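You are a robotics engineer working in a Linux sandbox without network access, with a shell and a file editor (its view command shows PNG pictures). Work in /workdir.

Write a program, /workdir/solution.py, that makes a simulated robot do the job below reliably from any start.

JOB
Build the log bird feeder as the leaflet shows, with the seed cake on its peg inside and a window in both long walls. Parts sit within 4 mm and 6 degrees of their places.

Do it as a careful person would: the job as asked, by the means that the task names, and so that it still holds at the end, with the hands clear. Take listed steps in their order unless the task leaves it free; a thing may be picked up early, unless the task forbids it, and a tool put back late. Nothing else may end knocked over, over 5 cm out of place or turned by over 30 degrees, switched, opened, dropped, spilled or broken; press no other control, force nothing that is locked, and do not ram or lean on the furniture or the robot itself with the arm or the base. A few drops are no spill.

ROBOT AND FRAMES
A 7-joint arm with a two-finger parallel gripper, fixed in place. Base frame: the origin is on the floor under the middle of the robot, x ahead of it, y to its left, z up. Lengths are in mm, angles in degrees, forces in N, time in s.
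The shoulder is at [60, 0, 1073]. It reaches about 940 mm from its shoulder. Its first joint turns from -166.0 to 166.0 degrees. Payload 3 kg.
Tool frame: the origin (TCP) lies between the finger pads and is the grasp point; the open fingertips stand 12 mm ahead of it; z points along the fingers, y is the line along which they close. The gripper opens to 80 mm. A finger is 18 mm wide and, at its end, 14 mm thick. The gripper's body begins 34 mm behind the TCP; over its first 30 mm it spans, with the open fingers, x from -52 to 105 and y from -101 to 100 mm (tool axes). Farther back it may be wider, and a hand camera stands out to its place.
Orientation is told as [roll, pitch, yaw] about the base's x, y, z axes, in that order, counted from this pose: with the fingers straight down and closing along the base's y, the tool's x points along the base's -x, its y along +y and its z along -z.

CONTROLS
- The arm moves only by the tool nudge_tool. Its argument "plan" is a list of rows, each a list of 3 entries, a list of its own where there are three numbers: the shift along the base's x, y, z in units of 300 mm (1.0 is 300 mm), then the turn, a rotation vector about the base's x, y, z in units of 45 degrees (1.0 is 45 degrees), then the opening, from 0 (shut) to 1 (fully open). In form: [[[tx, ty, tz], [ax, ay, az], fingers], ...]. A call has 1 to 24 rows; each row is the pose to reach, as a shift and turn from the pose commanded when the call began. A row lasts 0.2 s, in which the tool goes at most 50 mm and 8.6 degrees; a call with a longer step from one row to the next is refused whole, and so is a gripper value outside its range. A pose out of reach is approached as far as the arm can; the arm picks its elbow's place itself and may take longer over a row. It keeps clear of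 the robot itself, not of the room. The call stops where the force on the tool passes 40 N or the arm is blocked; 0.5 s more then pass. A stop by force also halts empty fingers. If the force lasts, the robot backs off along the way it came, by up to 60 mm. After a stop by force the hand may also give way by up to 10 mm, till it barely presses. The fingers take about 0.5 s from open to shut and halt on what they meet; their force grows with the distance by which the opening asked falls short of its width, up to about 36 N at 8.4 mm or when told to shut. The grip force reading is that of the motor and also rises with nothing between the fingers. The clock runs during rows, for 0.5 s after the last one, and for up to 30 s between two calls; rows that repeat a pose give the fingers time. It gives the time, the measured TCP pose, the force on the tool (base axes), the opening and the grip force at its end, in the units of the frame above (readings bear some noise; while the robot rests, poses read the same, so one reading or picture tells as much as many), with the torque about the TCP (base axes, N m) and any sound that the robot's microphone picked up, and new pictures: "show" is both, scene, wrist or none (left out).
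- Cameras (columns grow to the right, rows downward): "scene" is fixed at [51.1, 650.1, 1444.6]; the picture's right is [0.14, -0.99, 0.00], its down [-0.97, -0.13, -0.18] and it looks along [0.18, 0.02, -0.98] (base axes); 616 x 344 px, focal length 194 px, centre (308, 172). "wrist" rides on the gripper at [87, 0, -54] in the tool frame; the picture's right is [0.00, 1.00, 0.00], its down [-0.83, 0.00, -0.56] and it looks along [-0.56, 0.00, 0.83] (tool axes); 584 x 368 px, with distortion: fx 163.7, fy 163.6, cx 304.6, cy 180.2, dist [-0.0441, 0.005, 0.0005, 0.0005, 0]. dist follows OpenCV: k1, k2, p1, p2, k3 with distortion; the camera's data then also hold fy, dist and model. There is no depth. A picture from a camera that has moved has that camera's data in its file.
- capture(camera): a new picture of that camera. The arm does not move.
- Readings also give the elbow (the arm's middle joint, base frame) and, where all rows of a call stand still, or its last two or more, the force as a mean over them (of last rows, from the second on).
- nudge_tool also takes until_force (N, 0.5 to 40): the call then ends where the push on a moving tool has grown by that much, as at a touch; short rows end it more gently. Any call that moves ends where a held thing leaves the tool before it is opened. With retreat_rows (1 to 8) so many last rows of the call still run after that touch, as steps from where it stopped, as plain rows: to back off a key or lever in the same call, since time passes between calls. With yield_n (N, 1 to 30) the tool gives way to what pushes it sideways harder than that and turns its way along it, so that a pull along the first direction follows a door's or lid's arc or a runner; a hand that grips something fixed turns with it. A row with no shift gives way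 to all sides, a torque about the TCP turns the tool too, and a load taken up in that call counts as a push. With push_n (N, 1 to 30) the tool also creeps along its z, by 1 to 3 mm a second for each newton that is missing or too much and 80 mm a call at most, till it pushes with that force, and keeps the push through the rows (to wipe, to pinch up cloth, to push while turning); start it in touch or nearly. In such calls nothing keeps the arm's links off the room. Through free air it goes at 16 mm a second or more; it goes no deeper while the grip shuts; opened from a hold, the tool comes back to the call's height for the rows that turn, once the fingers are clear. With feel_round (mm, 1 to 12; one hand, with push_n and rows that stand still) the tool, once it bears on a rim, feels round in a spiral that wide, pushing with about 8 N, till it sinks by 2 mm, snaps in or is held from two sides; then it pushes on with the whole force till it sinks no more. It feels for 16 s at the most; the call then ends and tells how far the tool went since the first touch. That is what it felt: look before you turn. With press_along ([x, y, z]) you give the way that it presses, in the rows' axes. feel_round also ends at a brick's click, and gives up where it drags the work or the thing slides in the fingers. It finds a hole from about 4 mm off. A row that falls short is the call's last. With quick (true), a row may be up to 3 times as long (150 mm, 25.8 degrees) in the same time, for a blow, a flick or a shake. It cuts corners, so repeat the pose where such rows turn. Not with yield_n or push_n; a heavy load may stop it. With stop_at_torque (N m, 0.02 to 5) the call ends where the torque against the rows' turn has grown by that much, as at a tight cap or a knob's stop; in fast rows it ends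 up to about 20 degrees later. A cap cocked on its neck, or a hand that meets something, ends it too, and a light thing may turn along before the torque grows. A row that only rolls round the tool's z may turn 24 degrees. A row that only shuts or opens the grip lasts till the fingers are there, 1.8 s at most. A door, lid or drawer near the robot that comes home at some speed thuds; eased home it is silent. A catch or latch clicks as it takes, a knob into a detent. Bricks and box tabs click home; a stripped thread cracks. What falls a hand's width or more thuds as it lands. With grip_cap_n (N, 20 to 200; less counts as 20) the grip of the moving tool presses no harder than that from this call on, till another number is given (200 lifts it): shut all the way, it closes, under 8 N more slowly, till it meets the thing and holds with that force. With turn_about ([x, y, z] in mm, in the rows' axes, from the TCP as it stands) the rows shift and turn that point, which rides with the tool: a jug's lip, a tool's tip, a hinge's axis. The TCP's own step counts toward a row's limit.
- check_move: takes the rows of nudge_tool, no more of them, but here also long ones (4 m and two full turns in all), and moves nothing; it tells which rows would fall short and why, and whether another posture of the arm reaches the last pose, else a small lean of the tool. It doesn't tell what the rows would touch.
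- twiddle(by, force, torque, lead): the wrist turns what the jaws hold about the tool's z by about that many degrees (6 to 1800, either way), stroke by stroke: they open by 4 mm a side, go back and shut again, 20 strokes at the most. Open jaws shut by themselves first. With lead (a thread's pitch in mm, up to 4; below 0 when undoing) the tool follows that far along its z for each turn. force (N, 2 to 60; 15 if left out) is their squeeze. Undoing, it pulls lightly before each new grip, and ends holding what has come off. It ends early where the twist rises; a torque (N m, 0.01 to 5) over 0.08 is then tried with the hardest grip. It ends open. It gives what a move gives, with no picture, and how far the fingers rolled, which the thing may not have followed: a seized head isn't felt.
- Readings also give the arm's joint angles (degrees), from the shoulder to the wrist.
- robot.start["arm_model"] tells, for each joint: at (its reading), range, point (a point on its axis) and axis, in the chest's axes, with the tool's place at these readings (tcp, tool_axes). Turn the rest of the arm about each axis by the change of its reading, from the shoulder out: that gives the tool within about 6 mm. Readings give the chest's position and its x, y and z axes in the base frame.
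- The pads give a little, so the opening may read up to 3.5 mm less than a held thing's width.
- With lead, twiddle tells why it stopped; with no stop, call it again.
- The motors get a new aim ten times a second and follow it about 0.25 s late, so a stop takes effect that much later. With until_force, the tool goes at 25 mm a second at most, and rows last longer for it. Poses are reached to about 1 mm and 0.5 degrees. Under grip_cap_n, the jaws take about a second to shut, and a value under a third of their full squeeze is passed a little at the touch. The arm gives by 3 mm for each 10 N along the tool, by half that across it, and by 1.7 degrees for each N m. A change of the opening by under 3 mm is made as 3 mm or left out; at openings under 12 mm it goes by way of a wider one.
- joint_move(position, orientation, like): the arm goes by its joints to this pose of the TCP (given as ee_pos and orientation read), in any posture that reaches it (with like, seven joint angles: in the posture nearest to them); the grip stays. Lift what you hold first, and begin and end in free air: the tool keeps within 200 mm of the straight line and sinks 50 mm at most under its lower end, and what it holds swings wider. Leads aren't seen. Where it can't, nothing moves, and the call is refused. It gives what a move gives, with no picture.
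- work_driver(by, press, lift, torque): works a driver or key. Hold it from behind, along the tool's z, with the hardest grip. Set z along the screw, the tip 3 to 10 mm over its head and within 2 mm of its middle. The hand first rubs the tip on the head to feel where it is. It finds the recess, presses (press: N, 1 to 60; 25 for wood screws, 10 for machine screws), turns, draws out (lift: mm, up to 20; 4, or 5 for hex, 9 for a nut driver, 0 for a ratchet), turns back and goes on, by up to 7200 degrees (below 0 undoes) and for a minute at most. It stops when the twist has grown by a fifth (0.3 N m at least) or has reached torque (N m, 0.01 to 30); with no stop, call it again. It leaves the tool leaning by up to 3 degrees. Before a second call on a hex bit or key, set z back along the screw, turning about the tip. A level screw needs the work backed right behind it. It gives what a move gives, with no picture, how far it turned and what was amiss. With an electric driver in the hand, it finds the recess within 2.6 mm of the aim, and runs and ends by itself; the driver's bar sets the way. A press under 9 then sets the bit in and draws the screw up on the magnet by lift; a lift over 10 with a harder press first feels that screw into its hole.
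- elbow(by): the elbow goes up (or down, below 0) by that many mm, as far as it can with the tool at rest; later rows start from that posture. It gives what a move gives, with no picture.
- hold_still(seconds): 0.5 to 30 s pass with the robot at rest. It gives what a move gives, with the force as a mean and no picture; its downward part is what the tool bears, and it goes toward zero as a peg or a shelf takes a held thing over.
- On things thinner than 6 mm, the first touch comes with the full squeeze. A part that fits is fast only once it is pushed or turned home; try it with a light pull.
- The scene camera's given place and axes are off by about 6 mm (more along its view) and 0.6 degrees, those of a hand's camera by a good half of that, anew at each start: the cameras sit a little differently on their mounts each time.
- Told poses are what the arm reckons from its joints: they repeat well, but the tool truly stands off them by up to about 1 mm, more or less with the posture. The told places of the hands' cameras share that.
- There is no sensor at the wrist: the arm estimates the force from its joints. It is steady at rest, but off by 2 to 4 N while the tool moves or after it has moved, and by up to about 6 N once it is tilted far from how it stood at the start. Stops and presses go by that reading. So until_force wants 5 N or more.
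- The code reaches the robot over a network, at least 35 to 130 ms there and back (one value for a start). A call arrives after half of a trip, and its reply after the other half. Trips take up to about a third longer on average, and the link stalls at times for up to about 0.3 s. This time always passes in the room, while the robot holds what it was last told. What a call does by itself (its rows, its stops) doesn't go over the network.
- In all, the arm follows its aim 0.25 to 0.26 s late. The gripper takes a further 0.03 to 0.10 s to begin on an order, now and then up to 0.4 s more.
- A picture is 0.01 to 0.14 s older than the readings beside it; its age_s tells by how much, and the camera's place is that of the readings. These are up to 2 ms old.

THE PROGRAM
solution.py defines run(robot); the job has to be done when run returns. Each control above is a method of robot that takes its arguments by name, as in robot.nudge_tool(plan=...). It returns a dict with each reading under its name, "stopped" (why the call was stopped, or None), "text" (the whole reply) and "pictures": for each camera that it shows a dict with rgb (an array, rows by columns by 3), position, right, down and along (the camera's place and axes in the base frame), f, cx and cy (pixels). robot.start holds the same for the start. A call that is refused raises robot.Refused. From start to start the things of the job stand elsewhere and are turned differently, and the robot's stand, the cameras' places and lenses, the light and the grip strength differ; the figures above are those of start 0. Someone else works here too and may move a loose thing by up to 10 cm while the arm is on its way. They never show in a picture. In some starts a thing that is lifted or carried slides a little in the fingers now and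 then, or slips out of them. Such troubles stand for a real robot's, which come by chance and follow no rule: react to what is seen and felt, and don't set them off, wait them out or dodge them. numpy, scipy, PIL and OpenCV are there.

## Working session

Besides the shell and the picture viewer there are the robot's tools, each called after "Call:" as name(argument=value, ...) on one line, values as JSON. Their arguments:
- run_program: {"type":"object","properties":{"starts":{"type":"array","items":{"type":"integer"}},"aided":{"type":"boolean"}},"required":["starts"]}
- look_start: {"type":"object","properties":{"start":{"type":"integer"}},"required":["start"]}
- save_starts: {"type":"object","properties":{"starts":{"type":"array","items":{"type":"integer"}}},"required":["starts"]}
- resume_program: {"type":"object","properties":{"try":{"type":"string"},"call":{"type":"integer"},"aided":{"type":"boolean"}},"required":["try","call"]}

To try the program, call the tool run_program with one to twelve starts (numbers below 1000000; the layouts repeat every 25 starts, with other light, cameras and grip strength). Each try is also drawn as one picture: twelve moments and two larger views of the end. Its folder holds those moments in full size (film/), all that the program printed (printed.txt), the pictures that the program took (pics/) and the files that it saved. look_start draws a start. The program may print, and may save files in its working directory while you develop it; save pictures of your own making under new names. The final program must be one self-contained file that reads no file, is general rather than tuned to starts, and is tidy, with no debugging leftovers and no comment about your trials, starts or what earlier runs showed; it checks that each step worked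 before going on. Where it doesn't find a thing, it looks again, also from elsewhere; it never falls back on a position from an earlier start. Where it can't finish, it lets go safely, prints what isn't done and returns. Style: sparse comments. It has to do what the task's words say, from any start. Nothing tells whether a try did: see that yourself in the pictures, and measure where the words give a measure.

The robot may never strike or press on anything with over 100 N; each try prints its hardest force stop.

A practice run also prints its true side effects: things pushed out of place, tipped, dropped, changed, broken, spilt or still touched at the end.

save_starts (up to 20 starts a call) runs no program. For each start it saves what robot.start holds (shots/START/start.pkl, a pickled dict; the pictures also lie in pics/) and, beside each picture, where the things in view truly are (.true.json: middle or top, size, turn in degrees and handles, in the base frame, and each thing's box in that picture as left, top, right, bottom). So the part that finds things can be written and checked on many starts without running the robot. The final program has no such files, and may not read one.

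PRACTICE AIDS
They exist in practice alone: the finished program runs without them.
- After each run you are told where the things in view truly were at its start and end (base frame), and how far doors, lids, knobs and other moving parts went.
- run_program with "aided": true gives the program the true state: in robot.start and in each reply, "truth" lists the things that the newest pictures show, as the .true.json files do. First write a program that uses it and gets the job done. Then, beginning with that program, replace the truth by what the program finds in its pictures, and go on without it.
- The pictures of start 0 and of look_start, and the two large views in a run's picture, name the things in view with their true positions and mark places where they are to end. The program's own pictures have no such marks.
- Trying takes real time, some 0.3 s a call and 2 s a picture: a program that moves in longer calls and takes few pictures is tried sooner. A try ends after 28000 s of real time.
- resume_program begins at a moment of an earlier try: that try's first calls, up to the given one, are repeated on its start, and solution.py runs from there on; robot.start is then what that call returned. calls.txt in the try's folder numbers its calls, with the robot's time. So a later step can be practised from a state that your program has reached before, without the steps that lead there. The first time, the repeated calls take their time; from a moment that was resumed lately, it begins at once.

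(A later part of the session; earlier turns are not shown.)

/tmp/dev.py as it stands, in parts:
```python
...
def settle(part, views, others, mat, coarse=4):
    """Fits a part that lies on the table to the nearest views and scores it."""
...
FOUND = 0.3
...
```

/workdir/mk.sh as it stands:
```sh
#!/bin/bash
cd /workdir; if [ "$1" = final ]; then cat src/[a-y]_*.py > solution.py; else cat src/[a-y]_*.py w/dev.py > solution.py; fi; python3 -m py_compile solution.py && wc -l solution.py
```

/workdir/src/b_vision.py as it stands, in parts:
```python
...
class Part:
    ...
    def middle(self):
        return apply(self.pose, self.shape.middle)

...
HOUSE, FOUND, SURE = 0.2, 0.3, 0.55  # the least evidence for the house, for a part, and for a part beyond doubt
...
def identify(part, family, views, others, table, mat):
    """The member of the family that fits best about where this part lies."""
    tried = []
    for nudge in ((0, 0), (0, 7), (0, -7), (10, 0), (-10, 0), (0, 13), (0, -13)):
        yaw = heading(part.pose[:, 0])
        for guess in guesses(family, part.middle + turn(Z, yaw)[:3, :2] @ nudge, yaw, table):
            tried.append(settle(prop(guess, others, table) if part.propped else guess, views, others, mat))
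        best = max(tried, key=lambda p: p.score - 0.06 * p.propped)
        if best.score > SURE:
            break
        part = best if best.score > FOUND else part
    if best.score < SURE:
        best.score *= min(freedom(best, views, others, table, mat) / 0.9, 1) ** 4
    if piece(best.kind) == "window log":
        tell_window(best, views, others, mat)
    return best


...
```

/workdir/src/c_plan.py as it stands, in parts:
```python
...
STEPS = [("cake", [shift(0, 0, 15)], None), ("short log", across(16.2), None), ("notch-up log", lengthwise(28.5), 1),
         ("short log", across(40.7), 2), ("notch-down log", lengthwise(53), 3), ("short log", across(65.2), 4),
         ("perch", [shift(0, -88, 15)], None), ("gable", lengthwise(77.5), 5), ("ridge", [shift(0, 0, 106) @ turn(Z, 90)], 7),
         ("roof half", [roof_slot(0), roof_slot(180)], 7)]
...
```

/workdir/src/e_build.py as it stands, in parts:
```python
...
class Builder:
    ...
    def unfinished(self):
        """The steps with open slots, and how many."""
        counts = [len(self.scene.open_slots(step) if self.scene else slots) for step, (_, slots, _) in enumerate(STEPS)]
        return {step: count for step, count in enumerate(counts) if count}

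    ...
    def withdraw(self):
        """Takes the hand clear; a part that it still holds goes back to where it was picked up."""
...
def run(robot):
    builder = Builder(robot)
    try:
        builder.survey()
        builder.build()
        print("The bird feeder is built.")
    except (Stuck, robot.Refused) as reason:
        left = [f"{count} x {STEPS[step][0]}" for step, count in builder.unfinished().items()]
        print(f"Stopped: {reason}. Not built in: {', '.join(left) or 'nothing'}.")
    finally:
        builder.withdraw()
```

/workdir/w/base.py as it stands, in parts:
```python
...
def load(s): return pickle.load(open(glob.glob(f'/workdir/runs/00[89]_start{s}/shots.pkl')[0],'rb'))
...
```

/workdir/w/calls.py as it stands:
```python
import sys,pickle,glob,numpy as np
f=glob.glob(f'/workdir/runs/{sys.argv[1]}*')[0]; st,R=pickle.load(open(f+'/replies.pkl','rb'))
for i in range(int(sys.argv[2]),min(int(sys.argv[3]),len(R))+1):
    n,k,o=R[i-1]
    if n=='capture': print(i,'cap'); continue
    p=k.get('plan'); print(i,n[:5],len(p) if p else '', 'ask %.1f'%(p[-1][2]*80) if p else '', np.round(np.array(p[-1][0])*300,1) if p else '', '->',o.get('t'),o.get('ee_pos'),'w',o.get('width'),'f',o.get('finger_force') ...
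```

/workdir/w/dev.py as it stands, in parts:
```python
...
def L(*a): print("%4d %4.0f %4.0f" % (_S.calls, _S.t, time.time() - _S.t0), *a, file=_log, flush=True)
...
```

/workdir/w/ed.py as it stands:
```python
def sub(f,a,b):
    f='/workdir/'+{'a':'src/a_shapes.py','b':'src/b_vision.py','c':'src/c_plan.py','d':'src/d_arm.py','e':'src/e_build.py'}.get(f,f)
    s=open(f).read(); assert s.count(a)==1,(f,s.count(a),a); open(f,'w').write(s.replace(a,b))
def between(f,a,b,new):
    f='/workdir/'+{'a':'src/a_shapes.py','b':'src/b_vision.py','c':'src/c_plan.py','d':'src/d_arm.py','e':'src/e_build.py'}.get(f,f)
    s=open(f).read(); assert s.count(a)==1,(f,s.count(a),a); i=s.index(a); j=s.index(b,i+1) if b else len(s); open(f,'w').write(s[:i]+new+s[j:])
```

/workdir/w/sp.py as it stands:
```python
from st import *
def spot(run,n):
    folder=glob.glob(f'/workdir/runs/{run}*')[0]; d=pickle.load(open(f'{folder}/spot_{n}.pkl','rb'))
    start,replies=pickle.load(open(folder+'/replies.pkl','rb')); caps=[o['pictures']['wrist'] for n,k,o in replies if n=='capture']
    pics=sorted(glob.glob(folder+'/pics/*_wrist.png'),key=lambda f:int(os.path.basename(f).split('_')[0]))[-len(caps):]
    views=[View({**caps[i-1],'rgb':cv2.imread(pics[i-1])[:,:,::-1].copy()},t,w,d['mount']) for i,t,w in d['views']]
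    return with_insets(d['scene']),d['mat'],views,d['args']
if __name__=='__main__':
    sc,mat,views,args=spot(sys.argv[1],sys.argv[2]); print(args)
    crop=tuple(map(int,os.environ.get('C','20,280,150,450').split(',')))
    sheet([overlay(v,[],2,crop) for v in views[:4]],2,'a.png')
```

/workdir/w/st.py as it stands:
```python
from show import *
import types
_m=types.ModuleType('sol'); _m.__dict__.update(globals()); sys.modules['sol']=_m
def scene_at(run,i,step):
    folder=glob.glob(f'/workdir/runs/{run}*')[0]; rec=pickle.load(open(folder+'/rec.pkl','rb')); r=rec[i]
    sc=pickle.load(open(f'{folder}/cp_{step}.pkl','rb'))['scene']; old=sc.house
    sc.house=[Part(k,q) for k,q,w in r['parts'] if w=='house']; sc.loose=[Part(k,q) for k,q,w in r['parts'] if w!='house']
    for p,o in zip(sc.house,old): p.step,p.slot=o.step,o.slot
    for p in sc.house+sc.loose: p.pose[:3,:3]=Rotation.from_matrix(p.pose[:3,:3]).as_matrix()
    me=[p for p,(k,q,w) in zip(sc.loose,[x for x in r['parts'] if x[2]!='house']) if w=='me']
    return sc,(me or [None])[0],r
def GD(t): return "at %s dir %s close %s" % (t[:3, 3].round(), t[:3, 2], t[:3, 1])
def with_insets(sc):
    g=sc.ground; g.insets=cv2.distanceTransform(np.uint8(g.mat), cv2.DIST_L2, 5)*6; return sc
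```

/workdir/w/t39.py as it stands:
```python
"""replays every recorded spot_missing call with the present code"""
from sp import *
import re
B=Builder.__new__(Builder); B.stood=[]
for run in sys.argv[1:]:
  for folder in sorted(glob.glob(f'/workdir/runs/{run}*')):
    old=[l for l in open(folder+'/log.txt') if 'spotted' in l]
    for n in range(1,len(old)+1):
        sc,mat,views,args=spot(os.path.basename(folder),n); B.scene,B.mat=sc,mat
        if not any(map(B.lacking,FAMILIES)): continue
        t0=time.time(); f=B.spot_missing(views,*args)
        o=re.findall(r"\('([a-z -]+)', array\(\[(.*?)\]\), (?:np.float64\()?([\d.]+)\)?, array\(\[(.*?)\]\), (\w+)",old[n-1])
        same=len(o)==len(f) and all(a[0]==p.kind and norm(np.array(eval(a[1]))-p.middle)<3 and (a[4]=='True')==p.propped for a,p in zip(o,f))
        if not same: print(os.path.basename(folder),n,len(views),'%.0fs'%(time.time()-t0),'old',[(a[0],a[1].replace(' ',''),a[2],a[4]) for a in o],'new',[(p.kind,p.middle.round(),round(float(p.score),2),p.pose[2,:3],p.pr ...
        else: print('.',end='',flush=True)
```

```bash
cd /workdir/w; python3 - <<'E'
from ed import *
sub('b','''        part = best if best.score > FOUND else part
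    if best.score < SURE:
''','''        part = best if best.score > FOUND else part
    for _ in range(2):
        if best.propped and FOUND / 2 < best.score < SURE:
            best = max(best, settle(copy.copy(best), views, others, mat), key=lambda p: p.score)
    if best.score < SURE:
''')
E
cd ..; ./mk.sh; cd w; OMP_NUM_THREADS=1 python3 t39.py 051 050 049 2>&1 | tail -30; cat dev.py hooks.py
```

```text
1995 solution.py
.........051_start517 2 1 1s old [] new [('gable', array([438., 581., 764.]), 0.68, array([-0.  ,  0.62,  0.79]), True)]
051_start517 3 4 9s old [] new [('gable', array([438., 581., 765.]), 0.64, array([-0.01,  0.62,  0.79]), True)]
051_start517 4 7 17s old [('notch-up log', '429.,584.,748.', '0.19', 'False')] new [('gable', array([439., 580., 765.]), 0.54, array([-0.01,  0.62,  0.79]), True)]
.051_start517 6 4 10s old [] new [('gable', array([438., 581., 765.]), 0.53, array([-0.01,  0.62,  0.78]), True)]
051_start517 7 7 16s old [('notch-down log', '429.,584.,751.', '0.19', 'False')] new [('gable', array([439., 581., 765.]), 0.53, array([-0.01,  0.62,  0.78]), True)]
.........050_start500 1 1 2s old [] new [('gable', array([252., 640., 765.]), 0.68, array([ 0., -0.,  1.]), False)]
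.......................................

# ======== development harness (not part of the final program)
import sys, types, pickle, time, glob, os, traceback
np.set_printoptions(precision=2, suppress=True, linewidth=220)
_m = types.ModuleType("sol"); _m.__dict__.update(globals()); sys.modules["sol"] = _m
for _c in list(globals().values()):
    if isinstance(_c, type) and _c.__module__ == __name__: _c.__module__ = "sol"
_log = open("log.txt", "w"); _S = types.SimpleNamespace(calls=0, pics=0, t=0, b=None, rec=[], t0=time.time(), tag="", replies=[])
OPT = dict(w.split("=") for w in open("/workdir/dev.txt").read().split()); START = os.getcwd().split("start")[-1]
def L(*a): print("%4d %4.0f %4.0f" % (_S.calls, _S.t, time.time() - _S.t0), *a, file=_log, flush=True)
def V6(a, b): d = inv(a) @ b; return np.concatenate(gap(np.eye(4), d))
def GD(t):
    r = Rotation.from_matrix((t @ DOWN)[:3, :3]).as_euler("xyz", degrees=True)
    return "at %s dir %s close %s" % (t[:3, 3].round(), t[:3, 2], t[:3, 1])
def strip(o): return {**o, "pictures": {c: {**p, "rgb": None} for c, p in o.get("pictures", {}).items()}}
class Proxy:
    def __init__(s, r): s.r = r; s.start = r.start; s.Refused = r.Refused
    def __getattr__(s, n):
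        f = getattr(s.r, n)
        def g(**k):
            o = f(**k); _S.calls += 1; _S.t = o.get("t", _S.t)
            if n == "capture": _S.pics += 1
            if o.get("stopped") and "as much as was asked" not in o["stopped"]: L("STOP", o["stopped"], o["ee_pos"], o["wrist_force"], o["width"])
            for key in o:
                if "sound" in key or "hear" in key: L("SOUND", o[key])
            if n != "capture": _S.last = o
            _S.replies.append((n, k, strip(o)))
            return o
        return g
def _wrap(cls, name, before=None, after=None):
    f = getattr(cls, name)
    def g(s, *a, **k):
        c = before(s, *a, **k) if before else None
        r = f(s, *a, **k)
        if after: after(s, c, r, *a, **k)
        return r
    setattr(cls, name, g)
def _rec(tag, b, view, part=None):
    _S.rec.append(dict(tag=tag, pic=view.n, tool=view.tool, width=view.w, mount=view.mount.copy(), mat=b.mat, table=b.scene.table,
                       parts=[(p.kind, p.pose.copy(), "me" if p is part else "house" if p in b.scene.house else "loose") for p in b.scene.others(None)]))
def _look(s, c, v): v.n, v.w = _S.pics, s.width
_wrap(Arm, "look", None, _look)
def _checkpoint(b, step):
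    st = dict(scene=b.scene, mat=b.mat, arm={k: v for k, v in b.arm.__dict__.items() if k != "robot"}, step=step, calls=_S.calls, t=_S.t)
    pickle.dump(st, open(f"cp_{step}.pkl", "wb")); pickle.dump(_S.rec, open("rec.pkl", "wb")); L("=== STEP", step, STEPS[step][0] if step < len(STEPS) else "end")
exec(open("/workdir/w/hooks.py").read())
_run = run
def run(robot):
    robot = Proxy(robot); _S.t = robot.start["t"]
    try:
        if robot.start["t"] > 1:
            folder, step = open("/workdir/resume.txt").read().split()
            st = pickle.load(open(f"/workdir/runs/{folder}/cp_{step}.pkl", "rb"))
            def survey(b):
                b.scene, b.mat = st["scene"], st["mat"]; b.arm.__dict__.update(st["arm"]); _S.calls = st["calls"]
            Builder.survey = survey
        elif "skip" in OPT:
            st = pickle.load(open(sorted(f for r in OPT["skip"].split(",") for f in glob.glob(f"/workdir/runs/{r}_start{START}/cp_0.pkl"))[-1], "rb"))
            def survey(b):
                b.scene, b.mat, b.arm.mount = st["scene"], st["mat"], st["arm"]["mount"]
                b.swing(450, heading(b.scene.floor.middle - SHOULDER)); b.arm.straighten(); b.arm.look()
            Builder.survey = survey
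        Part.propped = Part.doubtful = False
        if "until" in OPT:
            left = Builder.unfinished
            Builder.unfinished = lambda b: {k: n for k, n in left(b).items() if k <= int(OPT["until"])}
        if "exp" in OPT: exec(open("/workdir/w/" + OPT["exp"]).read(), globals())
        _run(robot)
    except Exception:
        L(traceback.format_exc()); raise
    finally:
        pickle.dump((strip(robot.start), _S.replies), open("replies.pkl", "wb")); pickle.dump(_S.rec, open("rec.pkl", "wb")); L("END pics", _S.pics)
        print("real %.0f s, %d pictures" % (time.time() - _S.t0, _S.pics))
_S.step = None
_wrap(Builder, "work_on", lambda b, k: k != _S.step and not b.carried and (_checkpoint(b, k), setattr(_S, "step", k)))
_wrap(Builder, "survey", None, lambda b, c, r: L("survey z %.2f" % b.scene.table, V6(np.eye(4), b.arm.mount), "floor", b.scene.floor.middle, "%.1f" % heading(b.scene.floor.pose[:, 0]), " ".join("%s:%.0f" % (p.kind[:7], 100 * p.score) for p in b.scene.loose)))
_wrap(Builder, "pick", lambda b, g: L("pick", g.part.kind, g.part.middle.round(), "c%.1f" % g.cost, GD(g.tool), "open %.0f" % g.opening), lambda b, c, r, g: r or L("  PICK FAILED", b.arm.width))
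_wrap(Builder, "still_there", lambda b, p, v: p.pose, lambda b, c, r, p, v: (L("  there", r, p.kind, "%.2f" % p.score, V6(c, p.pose)), _rec("there", b, v, p)))
_wrap(Builder, "track_held", lambda b, v: b.held, lambda b, c, r, v: (L("  held %.2f" % b.carried.score, V6(c, b.held), "w", b.arm.width), _rec("held", b, v, b.carried)))
_fh = fit_house
def fit_house(*a): r = _fh(*a); _S.hs = getattr(_S, "hs", []) + [round(r[0], 2)]; return r
_wrap(Builder, "track_house", lambda b, v: (setattr(_S, "hs", []), b.scene.floor.pose)[1], lambda b, c, r, v: L("  house", r, _S.hs, V6(c, b.scene.floor.pose)))
_wrap(Builder, "slot_pose", None, lambda b, c, r, k, s, v: (L("  slot", V6(b.scene.floor.pose @ s, r)), _rec("slot", b, v, b.carried)))
_wrap(Builder, "check_seat", lambda b, p, v: (_S.__dict__.update(sv=v), p.pose)[1], lambda b, c, r, p, v: (L("  seated" if p in b.scene.house else "  NOT SEATED", "%.2f" % p.score, V6(b.scene.floor.pose @ p.slot, p.pose)), _rec("seated", b, v, p)))
_wrap(Builder, "set_aside", lambda b, k: L("  SET ASIDE"))
def _miss(b): return [(k[0], b.lacking(k)) for k in FAMILIES if b.lacking(k)]
_wrap(Builder, "search", lambda b, a: (L("  SEARCH", _miss(b), a), list(b.scene.loose))[1], lambda b, c, r, a: L("  SEARCHED", [(p.kind, p.middle.round(), round(p.score, 2), p.pose[2, :3], p.propped) for p in b.scene.loose if p not in c], "missing", _miss(b)))
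def _spot(b, c, r, views, *a):
    L("   spotted", len(views), a[1:], [(p.kind, p.middle.round(), round(p.score, 2), p.pose[2, :3], p.propped) for p in r])
    b.scene.loose += r
    for v in views[:4]: _rec("spot", b, v, r[0] if r else None)
    b.scene.loose = [p for p in b.scene.loose if p not in r]
    _S.nspot = getattr(_S, "nspot", 0) + 1
    pickle.dump(dict(scene=b.scene, mat=b.mat, views=[(v.n, v.tool, v.w) for v in views], mount=b.arm.mount, args=a), open(f"spot_{_S.nspot}.pkl", "wb"))
_wrap(Builder, "spot_missing", None, _spot)
_wrap(Builder, "find_house", lambda b: b.scene.floor.pose, lambda b, c, r: L("  HOUSE MOVED", V6(c, b.scene.floor.pose)))
_wrap(Builder, "review", None, lambda b, c, r, v, k: r and (L("  GONE", [(p.kind, p.middle) for p in r]), _rec("gone", b, v)))
_wrap(Builder, "back_off", lambda b, p, a: L("  BACK OFF", V6(p, b.arm.pose), b.arm.width))
def _ins(b, seat, *a): _S.seat = seat; _S.b = b; L("  insert from", V6(seat, b.arm.pose @ b.held))
def _ins2(b, c, r, seat, *a): _S.seat = None; L("  inserted" if r < a[0].play + 0.5 else "  INSERT FAILED", "%.1f" % r)
_wrap(Builder, "insert", _ins, _ins2)
_S.seat = None
def _run2(a, c, r, poses, **k):
    if _S.seat is not None: L("    ", "down" if k else "ring", V6(_S.seat, a.pose @ _S.b.held), _S.last["wrist_force"])
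_wrap(Arm, "run", None, _run2)
_wrap(Arm, "grip", None, lambda a, c, r, o, **k: o or L("  grip", a.width, _S.last["finger_force"]))
_wrap(Arm, "straighten", lambda a: _S.last["joint angles"], lambda a, c, r: L("  straighten", c, _S.last["joint angles"]))
_wrap(Builder, "travel", None, lambda b, c, r, g: r or L("  TRAVEL FAILED", polar(g), polar(b.arm.pose), _S.last["joint angles"], [_S.last[k] for k in _S.last if "reach" in k]))
_wrap(Builder, "look_at", None, lambda b, c, r, *a: None)
_wrap(Builder, "track_held", lambda b, v: b.held, lambda b, c, r, v: (abs(V6(c, b.held)).max() > 7 or b.carried.score < 0.35) and L("  SLID", b.carried.kind, "%.2f" % b.carried.score, V6(c, b.held)))
_wrap(Builder, "inspect", lambda b: L("  CHECK") if b.unfinished() else _checkpoint(b, 10))
_wrap(Builder, "supported", None, lambda b, c, r, *a: r or L("  supported False"))
_fs = fit_seat
def fit_seat(kind, seat, views, *a): r = _fs(kind, seat, views, *a); L("    seat" if len(views) == 1 else "    CHECK again", kind, "%.2f" % r.score, V6(seat, r.pose), "%.1f" % norm(r.skin - apply(seat, r.shape.skin)).max()); return r
_wrap(Builder, "push", lambda b, g: (L("  DRAG", g.part.kind, g.part.middle, g.slide, GD(g.part.pose @ g.tool)), g.part.pose)[1], lambda b, c, r, g: L("  DRAGGED", gap(c, g.part.pose), g.part in b.scene.loose))
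```

```bash
cd /workdir/w; python3 - <<'E'
from ed import *
sub('e','''    except (Stuck, robot.Refused) as reason:
        left = [f"{count} x {STEPS[step][0]}" for step, count in builder.unfinished().items()]
        print(f"Stopped: {reason}. Not built in: {', '.join(left) or 'nothing'}.")
    finally:
        builder.withdraw()
''','''    except Exception as reason:
        left = [f"{count} x {STEPS[step][0]}" for step, count in builder.unfinished().items()]
        print(f"Stopped: {reason}. Not built in: {', '.join(left) or 'nothing'}.")
    builder.withdraw()
''')
E
cat >> hooks.py <<'E'
def _traced(name):
    f = getattr(Builder, name)
    def g(b):
        try: return f(b)
        except Exception: L(traceback.format_exc()); raise
    setattr(Builder, name, g)
_traced("survey"); _traced("build")
E
cd ..; ./mk.sh; cat src/d_arm.py; grep -n "" runs/051_start517/log.txt | sed -n '/=== STEP 7/,$p' | cut -c1-220 | head -50; python3 w/calls.py 051_start517 355 370
```

```text
1994 solution.py


# ---------------------------------------------------------------- the arm

OVERVIEW = SHOULDER[2] - 8


def polar(pose):
    roll, pitch, _ = Rotation.from_matrix((pose @ DOWN)[:3, :3]).as_euler("xyz", degrees=True)
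    offset = pose[:3, 3] - SHOULDER
    return np.array([norm(offset[:2]), heading(offset), pose[2, 3], twist(pose), pitch, roll])


def from_polar(radius, azimuth, height, yaw=0, pitch=0, roll=0):
    return (shift(*SHOULDER[:2], height) @ turn(Z, azimuth) @ shift(radius)
            @ turn(Z, yaw) @ turn(Y, pitch) @ turn(X, roll) @ DOWN)


def arc(start, goal, pull=0):
    """Poses a row apart on a way round the shoulder, pulled towards it in the middle; a tilted hand is set upright to swing round."""
    a, b = polar(start), polar(goal)
    swung = abs(b[3] - a[3]) > 40 and max(norm(a[4:]), norm(b[4:])) > 25

    def pose(t):
        radius, azimuth, height, yaw, pitch, roll = a + (b - a) * t
        if swung:
            yaw = np.interp(t, (0.15, 0.85), (a[3], b[3]))
            pitch, roll = a[4:] * max(1 - 4 * t, 0) + b[4:] * max(4 * t - 3, 0)
        return from_polar(max(radius - pull * np.sin(np.pi * t), min(a[0], b[0], 360)), azimuth, height, yaw, pitch, roll)

    def poses(count):
        return np.array([pose(t) for t in np.linspace(0, 1, count + 1)])

    return poses(int(10.5 * max(rows_between(*pair) for pair in itertools.pairwise(poses(10)))) + 1)


def rows_between(start, goal, pace=45):
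    step, rotvec = gap(start, goal)
    return max(norm(step) / pace, norm(rotvec) / 8)


def upright_posture(pose):
    """Roughly the joint angles that reach the pose with the elbow on top."""
    radius, azimuth, height, yaw = polar(pose)[:4]
    wrist = np.array([radius - 88, height + 207 - SHOULDER[2]])
    lean, bend = 75.4 - heading(wrist) - corner(UPPER_ARM, norm(wrist), FOREARM), 206.8 - corner(UPPER_ARM, FOREARM, norm(wrist))
    return [float(a) for a in (azimuth, lean, 0, bend, 0, 180 - lean - bend, -yaw)]


class Arm:
    """Keeps track of the commanded pose; poses are those that the hand camera's place implies."""

    def __init__(self, robot):
        self.robot, self.mount, self.offset, self.opening = robot, np.eye(4), np.zeros(3), 80.0
        self.read(robot.start)
        self.aim = self.pose.copy()

    def read(self, reply):
        roll, pitch, yaw = reply["orientation"]
        self.pose = shift(*self.offset + reply["ee_pos"]) @ turn(Z, yaw) @ turn(Y, pitch) @ turn(X, roll) @ DOWN
        self.width, self.squeeze = reply["width"], reply["finger_force"]
        self.stopped, self.joints = reply["stopped"], reply["joint angles"]

    def run(self, poses, **options):
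        """One call through these poses; False if it was stopped or fell short."""
        plan = [[(step / 300).tolist(), (rotvec / 45).tolist(), self.opening / 80]
                for step, rotvec in (gap(self.aim, pose) for pose in poses)]
        self.read(self.robot.nudge_tool(plan=plan, **options))
        line, swing = gap(self.aim, poses[-1])
        miss, tilt = gap(poses[-1], self.pose)
        arrived = not self.stopped and norm(miss) < 5 and norm(tilt) < 3
        if self.stopped and "until_force" in options and norm(line) > 0.5:
            share = np.clip(1 + miss @ line / (line @ line), 0, 1)
            self.aim = moved(self.aim, share * line, share * swing)
        else:
            self.aim = poses[-1] if arrived else self.pose.copy()
        return arrived

    def move(self, *goals, pace=45.0, **options):
        poses = []
        for start, goal in zip((self.aim,) + goals, goals):
            step, rotvec = gap(start, goal)
            count = int(rows_between(start, goal, pace)) + 1
            poses += [moved(start, step * k / count, rotvec * k / count) for k in range(1, count + 1)]
        return all(self.run(poses[k:k + 24], **options) for k in range(0, len(poses), 24))

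    def rise(self, height, **options):
        return self.move(moved(self.aim, height * Z), **options)

    def straighten(self):
        """Brings the elbow back on top, high over the table; a wrist that has flipped over is first bent outward."""
        radius, azimuth, _, yaw = polar(self.aim)[:4]
        flipped = abs(self.joints[4]) > 100 and self.joints[5] < 0
        self.move(moved(self.aim, (OVERVIEW - self.aim[2, 3]) * Z, -50 * flipped * turn(Z, azimuth)[:3, 1]))
        goal = from_polar(np.clip(radius, 400, 750), azimuth, OVERVIEW, np.clip(yaw, -90, 180))
        angles = Rotation.from_matrix((goal @ DOWN)[:3, :3]).as_euler("xyz", degrees=True)
        with contextlib.suppress(self.robot.Refused):
            self.read(self.robot.joint_move(position=(goal[:3, 3] - self.offset).tolist(), orientation=angles.tolist(),
                                            like=upright_posture(goal)))
            self.aim = goal if rows_between(goal, self.pose, 5) < 1 and not self.stopped else self.pose.copy()

    def grip(self, opening):
        self.opening = min(opening, 80.0)
        if not self.run([self.aim] * 3):
            self.run([self.aim] * 2)

    def look(self):
        view = View(self.robot.capture(camera="wrist")["pictures"]["wrist"], self.pose, self.width, self.mount)
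        change = view.tool[:3, 3] - self.pose[:3, 3]
        self.offset, self.aim, self.pose = self.offset + change, moved(self.aim, change), view.tool
        return view
218: 340  548  931 === STEP 7 gable
219: 340  548  932 pick gable [345. 606. 764.] c0.3 at [-18.   0.  26.] dir [ 0.  0. -1.] close [0. 1. 0.] open 40
220: 342  554  938   there True gable 0.62 [-0.16 -0.2  -0.    0.   -0.    0.09]
221: 345  558  943   grip 17.8 28.5
222: 348  564  955   held 0.47 [ 0.08  0.36 -1.09  0.2   1.43 -0.35] w 17.8
223: 350  565  958   held 0.43 [-0.27 -0.17 -0.45 -0.05  0.49 -0.01] w 17.8
224: 350  565  959   house True [0.42] [-0.45  0.01 -0.51 -0.    0.    0.1 ]
225: 350  565  959   slot [-0.29  0.17  0.01 -0.    0.    0.23]
226: 352  568  962   insert from [-0.49 -0.61  8.95 -0.25  0.22  0.15]
227: 353  569  966      down [-0.2  -0.97 -0.18 -0.16  0.32  0.05] [0.8, -0.9, 5.2]
228: 353  569  966   inserted -0.2
229: 357  573  974   house True [0.43] [-0.14  0.19 -0.12  0.    0.   -0.06]
230: 357  573  974   slot [ 0.21 -0.14  0.01  0.   -0.    0.19]
231: 357  573  975     seat gable 0.43 [-0.07  0.14 -0.27 -0.07 -0.08 -0.34] 0.8
232: 357  573  975   seated 0.43 [ 0.14  0.01  0.01  0.   -0.   -0.15]
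233: 357  573  975 pick gable [406. 575. 764.] c4.9 at [36.  0. 28.] dir [-0.34  0.   -0.94] close [0. 1. 0.] open 40
234: 359  578  979   there True gable 0.70 [-0.69  0.25 -0.   -0.   -0.   -0.  ]
235: 362  583  984   grip 17.6 29.2
236: 364  585  988 STOP stopped in row 4: the held thing left the tool; the commanded pose is now the measured one [427.4, 602.3, 904.6] [-0.3, 0.3, -0.4] 0.0
237: 364  585  988   TRAVEL FAILED [560.7   52.1  888.49  85.63  20.2   -0.  ] [705.6   58.54 904.41  -9.04  20.1   -0.  ] [52.0, 54.8, 10.4, 56.7, -5.1, 88.9, 11.0] []
238: 365  586  989   SEARCH [('notch-up log', 1)] [404.52 574.19 901.11]
239: 367  587  995    spotted 1 (260, 0.55, (0,)) []
240: 373  599 1037    spotted 4 (260, 0.4, (0, 25, 60, 95)) []
241: 387  638 1114    spotted 7 (2000, 0.15, (0, 25)) [('notch-up log', array([429., 584., 748.]), np.float64(0.19), array([0., 1., 0.]), False)]
242: 387  638 1114   SEARCHED [] missing [('notch-up log', 1)]
243: 387  638 1114   SEARCH [('notch-up log', 1)] [450.93 439.27 756.46]
244: 389  672 1147    spotted 1 (260, 0.55, (0,)) []
245: 395  684 1195    spotted 4 (260, 0.4, (0, 25, 60, 95)) []
246: 409  726 1273    spotted 7 (2000, 0.15, (0, 25)) [('notch-down log', array([429., 584., 751.]), np.float64(0.19), array([0.  , 0.71, 0.71]), False)]
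247: 409  726 1273   SEARCHED [] missing [('notch-up log', 1)]
248: 410  757 1295 END pics 117
355 nudge 3 ask 22.0 [0. 0. 0.] -> 571.8 [503.4, 471.1, 843.7] w 21.8 f 0.1 [1.0, -1.6, 0.9] 
356 nudge 5 ask 22.0 [ 0.7 -0.7 50. ] -> 573.4 [504.3, 470.1, 893.2] w 21.8 f 0.0 [0.0, 0.0, 2.4] 
357 cap
358 nudge 18 ask 40.0 [-75.7 131.9 -71.2] -> 578.3 [428.5, 602.5, 822.7] w 39.8 f 0.0 [-0.9, 0.1, 1.3] 
359 cap
360 nudge 1 ask 40.0 [ -0.4  -0.3 -14.7] -> 579.2 [428.4, 602.4, 807.6] w 39.8 f 0.1 [-0.2, -0.3, 2.4] 
361 nudge 9 ask 40.0 [  0.   0. -40.] -> 581.6 [428.1, 602.3, 767.5] w 39.8 f 0.0 [-0.1, 0.6, 2.0] 
362 nudge 3 ask 0.0 [0. 0. 0.] -> 582.9 [428.1, 602.2, 767.4] w 17.6 f 29.2 [0.1, 0.8, 2.1] 
363 nudge 3 ask 0.0 [ 0.  0. 30.] -> 584.1 [427.7, 602.0, 796.5] w 17.6 f 29.5 [-0.2, 0.3, 0.1] 
364 nudge 18 ask 0.0 [ -23.9 -159.2   91.1] -> 585.3 [427.4, 602.3, 904.6] w 0.0 f 23.1 [-0.3, 0.3, -0.4] stopped in row 4: the held thing left the too
365 nudge 1 ask 0.0 [ 0.  0. 40.] -> 586.1 [427.3, 602.6, 944.4] w 0.0 f 23.1 [0.5, -1.2, -1.1] 
366 nudge 3 ask 80.0 [-3.2  6.6  5. ] -> 587.3 [423.7, 608.7, 949.3] w 80.1 f 0.1 [0.0, -0.6, 1.0] 
367 cap
368 nudge 11 ask 80.0 [-51.   -8.  -10.2] -> 593.2 [373.1, 600.9, 939.3] w 80.1 f 0.2 [0.2, -0.2, 1.4] 
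369 cap
370 nudge 11 ask 80.0 [ 12.7 -55.2  -9. ] -> 596.1 [385.6, 545.3, 931.6] w 80.1 f 0.0 [1.0, -1.7, 1.2] 
```

```bash
cd /workdir/w; cat > t42.py <<'E'
from sp import *
d=pickle.load(open('/workdir/runs/051_start517/spot_2.pkl','rb'))
sc=with_insets(d['scene']); print([(p.kind,p.middle.round()) for p in sc.loose],len(sc.house))
pickle.dump(dict(scene=sc,mat=d['mat'],arm={'mount':d['mount']},step=7,calls=365,t=586),open('/workdir/runs/051_start517/cp_99.pkl','wb'))
E
python3 t42.py; echo "051_start517 99" > /workdir/resume.txt
```

```text
[('roof half', array([523., 259., 749.])), ('roof half', array([680., 216., 749.])), ('ridge', array([456., 114., 759.]))] 14
```

Call:
resume_program(try="051_start517", call=365)

```text
start 517: the program crashed; ended at 586 s after 0 calls; force stops 0; side effects: none; picture: runs/052_start517/film.png
truly, at the start (base frame, mm): 
truly, at the end (base frame, mm): feeder floor middle [450.0, 439.0, 758.0], turned -43.0 degrees; seed cake middle [461.0, 450.0, 768.0], turned 115.0 degrees; short log middle [418.0, 490.0, 817.0], turned -132.0 degrees; short log middle [504.0, 412.0, 817.0], turned 48.0 degrees; window log middle [431.0, 419.0, 780.0], turned -43.0 degrees; window log middle [491.0, 483.0, 780.0], turned 137.0 degrees; short log middle [419.0, 490.0, 793.0], turned 47.0 degrees; short log middle [504.0, 412.0, 793.0], turned 47.0 degrees; window log middle [431.0, 418.0, 805.0], turned 138.0 degrees; window log middle [491.0, 484.0, 805.0], turned 138.0 degrees; short log middle [418.0, 490.0, 768.0], turned 47.0 degrees; short log middle [503.0, 411.0, 768.0], turned 47.0 degrees; gable middle [437.0, 581.0, 765.0], turned 55.0 degrees; roof half middle [522.0, 258.0, 750.0], turned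 -38.0 degrees; gable middle [490.0, 483.0, 842.0], turned 138.0 degrees; roof half middle [679.0, 215.0, 750.0], turned -45.0 degrees
real 575 s, 0 pictures
Traceback (most recent call last):
  File "solution.py", line 1974, in run
    st = pickle.load(open(f"/workdir/runs/{folder}/cp_{step}.pkl", "rb"))
ModuleNotFoundError: No module named 'base'
```

```bash
cd /workdir/w; head -30 st.py; head -20 base.py
```

```text
from show import *
import types
_m=types.ModuleType('sol'); _m.__dict__.update(globals()); sys.modules['sol']=_m
def scene_at(run,i,step):
    folder=glob.glob(f'/workdir/runs/{run}*')[0]; rec=pickle.load(open(folder+'/rec.pkl','rb')); r=rec[i]
    sc=pickle.load(open(f'{folder}/cp_{step}.pkl','rb'))['scene']; old=sc.house
    sc.house=[Part(k,q) for k,q,w in r['parts'] if w=='house']; sc.loose=[Part(k,q) for k,q,w in r['parts'] if w!='house']
    for p,o in zip(sc.house,old): p.step,p.slot=o.step,o.slot
    for p in sc.house+sc.loose: p.pose[:3,:3]=Rotation.from_matrix(p.pose[:3,:3]).as_matrix()
    me=[p for p,(k,q,w) in zip(sc.loose,[x for x in r['parts'] if x[2]!='house']) if w=='me']
    return sc,(me or [None])[0],r
def GD(t): return "at %s dir %s close %s" % (t[:3, 3].round(), t[:3, 2], t[:3, 1])
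def with_insets(sc):
    g=sc.ground; g.insets=cv2.distanceTransform(np.uint8(g.mat), cv2.DIST_L2, 5)*6; return sc
import json,time,glob,pickle,os
exec(''.join(open(f).read() for f in sorted(glob.glob('/workdir/src/[a-y]_*.py'))))
np.set_printoptions(precision=2,suppress=True,linewidth=200)
def tool(r): return shift(*r['ee_pos'])@turn(Z,r['orientation'][2])@turn(Y,r['orientation'][1])@turn(X,r['orientation'][0])@turn(Y,180)
def truth(s):
    th={}
    for c in ['scene','wrist']:
        f=f'/workdir/shots/{s}/pics/000_{c}.true.json'
        if os.path.exists(f):
            for t in json.load(open(f))['things']: th[(t['name'],tuple(t['centre']))]=t
    out=[]
    for t in th.values():
        k={'feeder floor':'floor','seed cake':'cake'}.get(t['name'],t['name']);P=shift(*t['centre'][:2],740)@turn(Z,t['yaw'])
        if k=='floor':P=P@shift(0,15,0)
        if k=='roof half':P=P@turn(Z,-90)
        if k=='window log':k='notch-down log' if t['tilt']>90 else 'notch-up log'
        out.append(Part(k,P))
    return out
def load(s): return pickle.load(open(glob.glob(f'/workdir/runs/00[89]_start{s}/shots.pkl')[0],'rb'))
def sheet(ims,nc,fn):
```

```bash
cd /workdir/w; cat > t42.py <<'E'
from sp import *
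d=pickle.load(open('/workdir/runs/051_start517/spot_2.pkl','rb'))
sc=with_insets(d['scene'])
for c in (Scene,Part,Ground,Mosaic,Shape): c.__module__='sol'
pickle.dump(dict(scene=sc,mat=d['mat'],arm={'mount':d['mount']},step=7,calls=365,t=586),open('/workdir/runs/051_start517/cp_99.pkl','wb'))
E
python3 t42.py; strings -n 4 /workdir/runs/051_start517/cp_99.pkl | grep -c "^.\?base"
```

```text
0bash: strings: command not found
```

Call:
resume_program(try="051_start517", call=365)

```text
start 517: the program ran to its end; ended at 951 s after 176 calls; force stops 0; side effects: none; picture: runs/053_start517/film.png
truly, at the start (base frame, mm): 
truly, at the end (base frame, mm): feeder floor middle [450.0, 439.0, 758.0], turned -43.0 degrees; gable middle [433.0, 419.0, 842.0], turned 137.0 degrees; roof half middle [507.0, 409.0, 854.0], turned -43.0 degrees; gable middle [492.0, 484.0, 842.0], turned 138.0 degrees; roof half middle [416.0, 493.0, 854.0], turned 137.0 degrees; ridge beam middle [462.0, 451.0, 866.0], turned -132.0 degrees; perch middle [401.0, 385.0, 773.0], turned -42.0 degrees; leaflet middle [695.0, 618.0, 873.0], turned -47.0 degrees
The bird feeder is built.
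real 497 s, 44 pictures
```

```bash
cd /workdir; cut -c1-230 runs/053_start517/log.txt | grep -v "    down\|    ring\|slot\|house True" | head -70
```

```text
 365  586    0 === STEP 7 gable
 365  586    0   SEARCH [('notch-up log', 1)] [450.93 439.27 756.46]
 367  588    6    spotted 1 (260, 0.55, (0,)) []
 373  599   27    spotted 4 (260, 0.4, (0, 25, 60, 95)) [('gable', array([438., 581., 764.]), 0.51, array([-0.01,  0.62,  0.79]), True)]
 373  599   27   SEARCHED [('gable', array([438., 581., 764.]), 0.51, array([-0.01,  0.62,  0.79]), True)] missing []
 373  599   47   DRAG gable [438.1  580.85 764.43] [ 24.69 -17.04   0.  ] at [445. 657. 765.] dir [ 0.31  0.15 -0.94] close [-0.8   0.58 -0.17]
 375  632   63   there True gable 0.68 [ 0.32 -0.26 -0.57  0.06 -0.5  -0.1 ]
 381  642   72   there True gable 0.61 [-1.03 -4.08  1.39 -8.38 -0.28 -0.01]
 381  642   72   DRAGGED (array([12.7 , -5.53, -2.04]), array([ -5.36,  -6.43, -18.05])) True
 381  642   92   DRAG gable [445.59 574.07 764.38] [ 18.18 -23.87   0.  ] at [428. 701. 763.] dir [ 0.51  0.39 -0.77] close [ 0.61 -0.8   0.  ]
 383  662  101   there True gable 0.62 [-0.13  0.17  0.08 -0.06  0.12  0.04]
 391  687  119   there False gable 0.62 [ 0.  0.  0.  0. -0. -0.]
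 391  687  119   SEARCH [('notch-up log', 1)] [451.76 565.84 764.55]
 393  688  121    spotted 1 (260, 0.55, (0,)) [('gable', array([446., 574., 761.]), 0.7, array([0.  , 0.79, 0.61]), True)]
 393  688  121   SEARCHED [('gable', array([446., 574., 761.]), 0.7, array([0.  , 0.79, 0.61]), True)] missing []
 393  688  121   DRAGGED (array([ 9.5 , -6.46,  0.15]), array([ -0.09,   0.04, -17.87])) False
 393  688  140   DRAG gable [445.84 573.53 760.91] [-29.12  52.46   0.  ] at [387. 526. 767.] dir [ 0.55 -0.33 -0.77] close [-0.77 -0.55 -0.32]
 395  709  155   there True gable 0.71 [-0.27 -0.32 -0.18 -0.5   0.11 -0.13]
 403  730  175   there False gable 0.71 [ 0.  0.  0. -0. -0. -0.]
 403  730  175   SEARCH [('notch-up log', 1)] [437.65 587.84 760.71]
 405  731  178    spotted 1 (260, 0.55, (0,)) [('gable', array([429., 598., 748.]), 0.67, array([-0.,  1., -0.]), False)]
 405  731  178   SEARCHED [('gable', array([429., 598., 748.]), 0.67, array([-0.,  1., -0.]), False)] missing []
 405  731  178   DRAGGED (array([ 2.77, 16.53, -0.37]), array([ -0.53,   0.07, -33.64])) False
 405  731  178 pick gable [429. 598. 748.] c70.0 at [-72.   9.  12.] dir [-0.17 -0.98 -0.  ] close [ 0. -0.  1.] open 46
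 407  737  183   there True gable 0.59 [ 0.07 -0.    0.68 -0.   -0.05  0.  ]
 410  741  187   grip 19.8 29.0
 411  742  188   BACK OFF [ 0.12  0.63  0.21 -0.17 -0.2   0.16] 45.8
 412  744  189   SEARCH [] [429.36 597.18 748.43]
 414  748  194   there False gable 0.59 [ 0. -0.  0.  0.  0. -0.]
 414  748  194   GONE [('gable', array([429.36, 597.18, 748.43]))]
 414  748  194    spotted 1 (260, 0.55, (0,)) [('gable', array([432., 622., 748.]), 0.71, array([0., 1., 0.]), False)]
 414  748  194   SEARCHED [('gable', array([432., 622., 748.]), 0.71, array([0., 1., 0.]), False)] missing []
 414  748  194   PICK FAILED 79.9
 414  748  195 pick gable [432. 622. 748.] c71.6 at [-72.   9.  12.] dir [ 0.17 -0.98 -0.  ] close [ 0.  0. -1.] open 47
 416  751  198   there True gable 0.74 [-0.28 -0.   -0.13  0.    0.18 -0.  ]
 419  756  202   grip 19.8 28.7
 420  757  204   BACK OFF [ 0.66 -0.27  0.45 -0.03  0.   -0.2 ] 46.6
 421  758  204   SEARCH [] [431.6  621.91 748.43]
 423  760  207   there False gable 0.74 [ 0. -0.  0.  0. -0. -0.]
 423  760  207   GONE [('gable', array([431.6 , 621.91, 748.43]))]
 423  760  208    spotted 1 (260, 0.55, (0,)) [('gable', array([423., 650., 748.]), 0.67, array([ 0.,  1., -0.]), False)]
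 423  760  208   SEARCHED [('gable', array([423., 650., 748.]), 0.67, array([ 0.,  1., -0.]), False)] missing []
 423  760  208   PICK FAILED 79.6
 423  760  208 pick gable [423. 650. 748.] c63.5 at [-18.   8.  24.] dir [ 0. -1. -0.] close [ 0.  0. -1.] open 75
 425  763  211   there True gable 0.68 [-1.02 -0.   -0.21 -0.    0.09 -0.  ]
 428  768  215   grip 45.8 29.4
 429  769  216   SET ASIDE
 430  769  219   held 0.39 [ 0.39  0.54 -1.05 -0.09  6.51 -0.17] w 45.8
 432  772  225   held 0.37 [-0.03 -0.2   0.24 -0.2  -0.13 -0.11] w 45.8
 437  780  233   there True gable 0.67 [ 0.72 -0.   -0.65 -0.    0.06 -0.  ]
 437  780  233 pick gable [328. 705. 748.] c29.0 at [-46.   7.  55.] dir [-0.   -0.94 -0.34] close [-1.  0.  0.] open 12
 439  784  237   there True gable 0.63 [-0.7  -0.   -0.22  0.    0.02  0.  ]
 442  789  242   grip 4.6 29.3
 443  790  243   SET ASIDE
 444  790  245   held 0.45 [-1.19  0.96 -0.03  0.37 -0.79  0.45] w 4.6
 446  794  252   held 0.52 [-0.09 -0.23 -0.14  0.01  0.22 -0.42] w 4.6
 451  801  261   there False gable 0.52 [-0.  0.  0.  0.  0.  0.]
 451  801  261   SEARCH [('notch-up log', 1)] [304.   716.   763.97]
 454  809  268    spotted 1 (260, 0.55, (0,)) [('gable', array([297., 719., 764.]), 0.77, array([-0., -0.,  1.]), False)]
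 454  809  268   SEARCHED [('gable', array([297., 719., 764.]), 0.77, array([-0., -0.,  1.]), False)] missing []
 454  809  268 pick gable [297. 719. 764.] c0.0 at [ 0.  0. 26.] dir [ 0.  0. -1.] close [0. 1. 0.] open 40
 456  811  271   there True gable 0.50 [ 0.02  0.31 -0.   -0.   -0.    0.03]
 459  816  276   grip 17.6 28.1
 462  821  285   held 0.53 [-0.6   0.24 -1.77  0.04  1.41 -0.17] w 17.6
 464  822  288   held 0.50 [ 0.17  0.19  0.36  0.07 -0.28  0.12] w 17.6
 466  824  290   insert from [ 0.55  0.41  8.52  0.21 -0.37  0.13]
 467  826  293   inserted -1.2
 471  829  300     seat gable 0.47 [ 0.38  0.56 -0.17  0.03  0.06 -0.36] 1.2
 471  829  300   seated 0.47 [ 0.81  0.49  0.01  0.   -0.   -0.18]
 473  833  303   straighten [13.0, 20.3, 35.2, 125.3, -16.9, 39.0, -77.7] [31.4, 2.4, 17.1, 116.6, -0.5, 61.3, -88.7]
```

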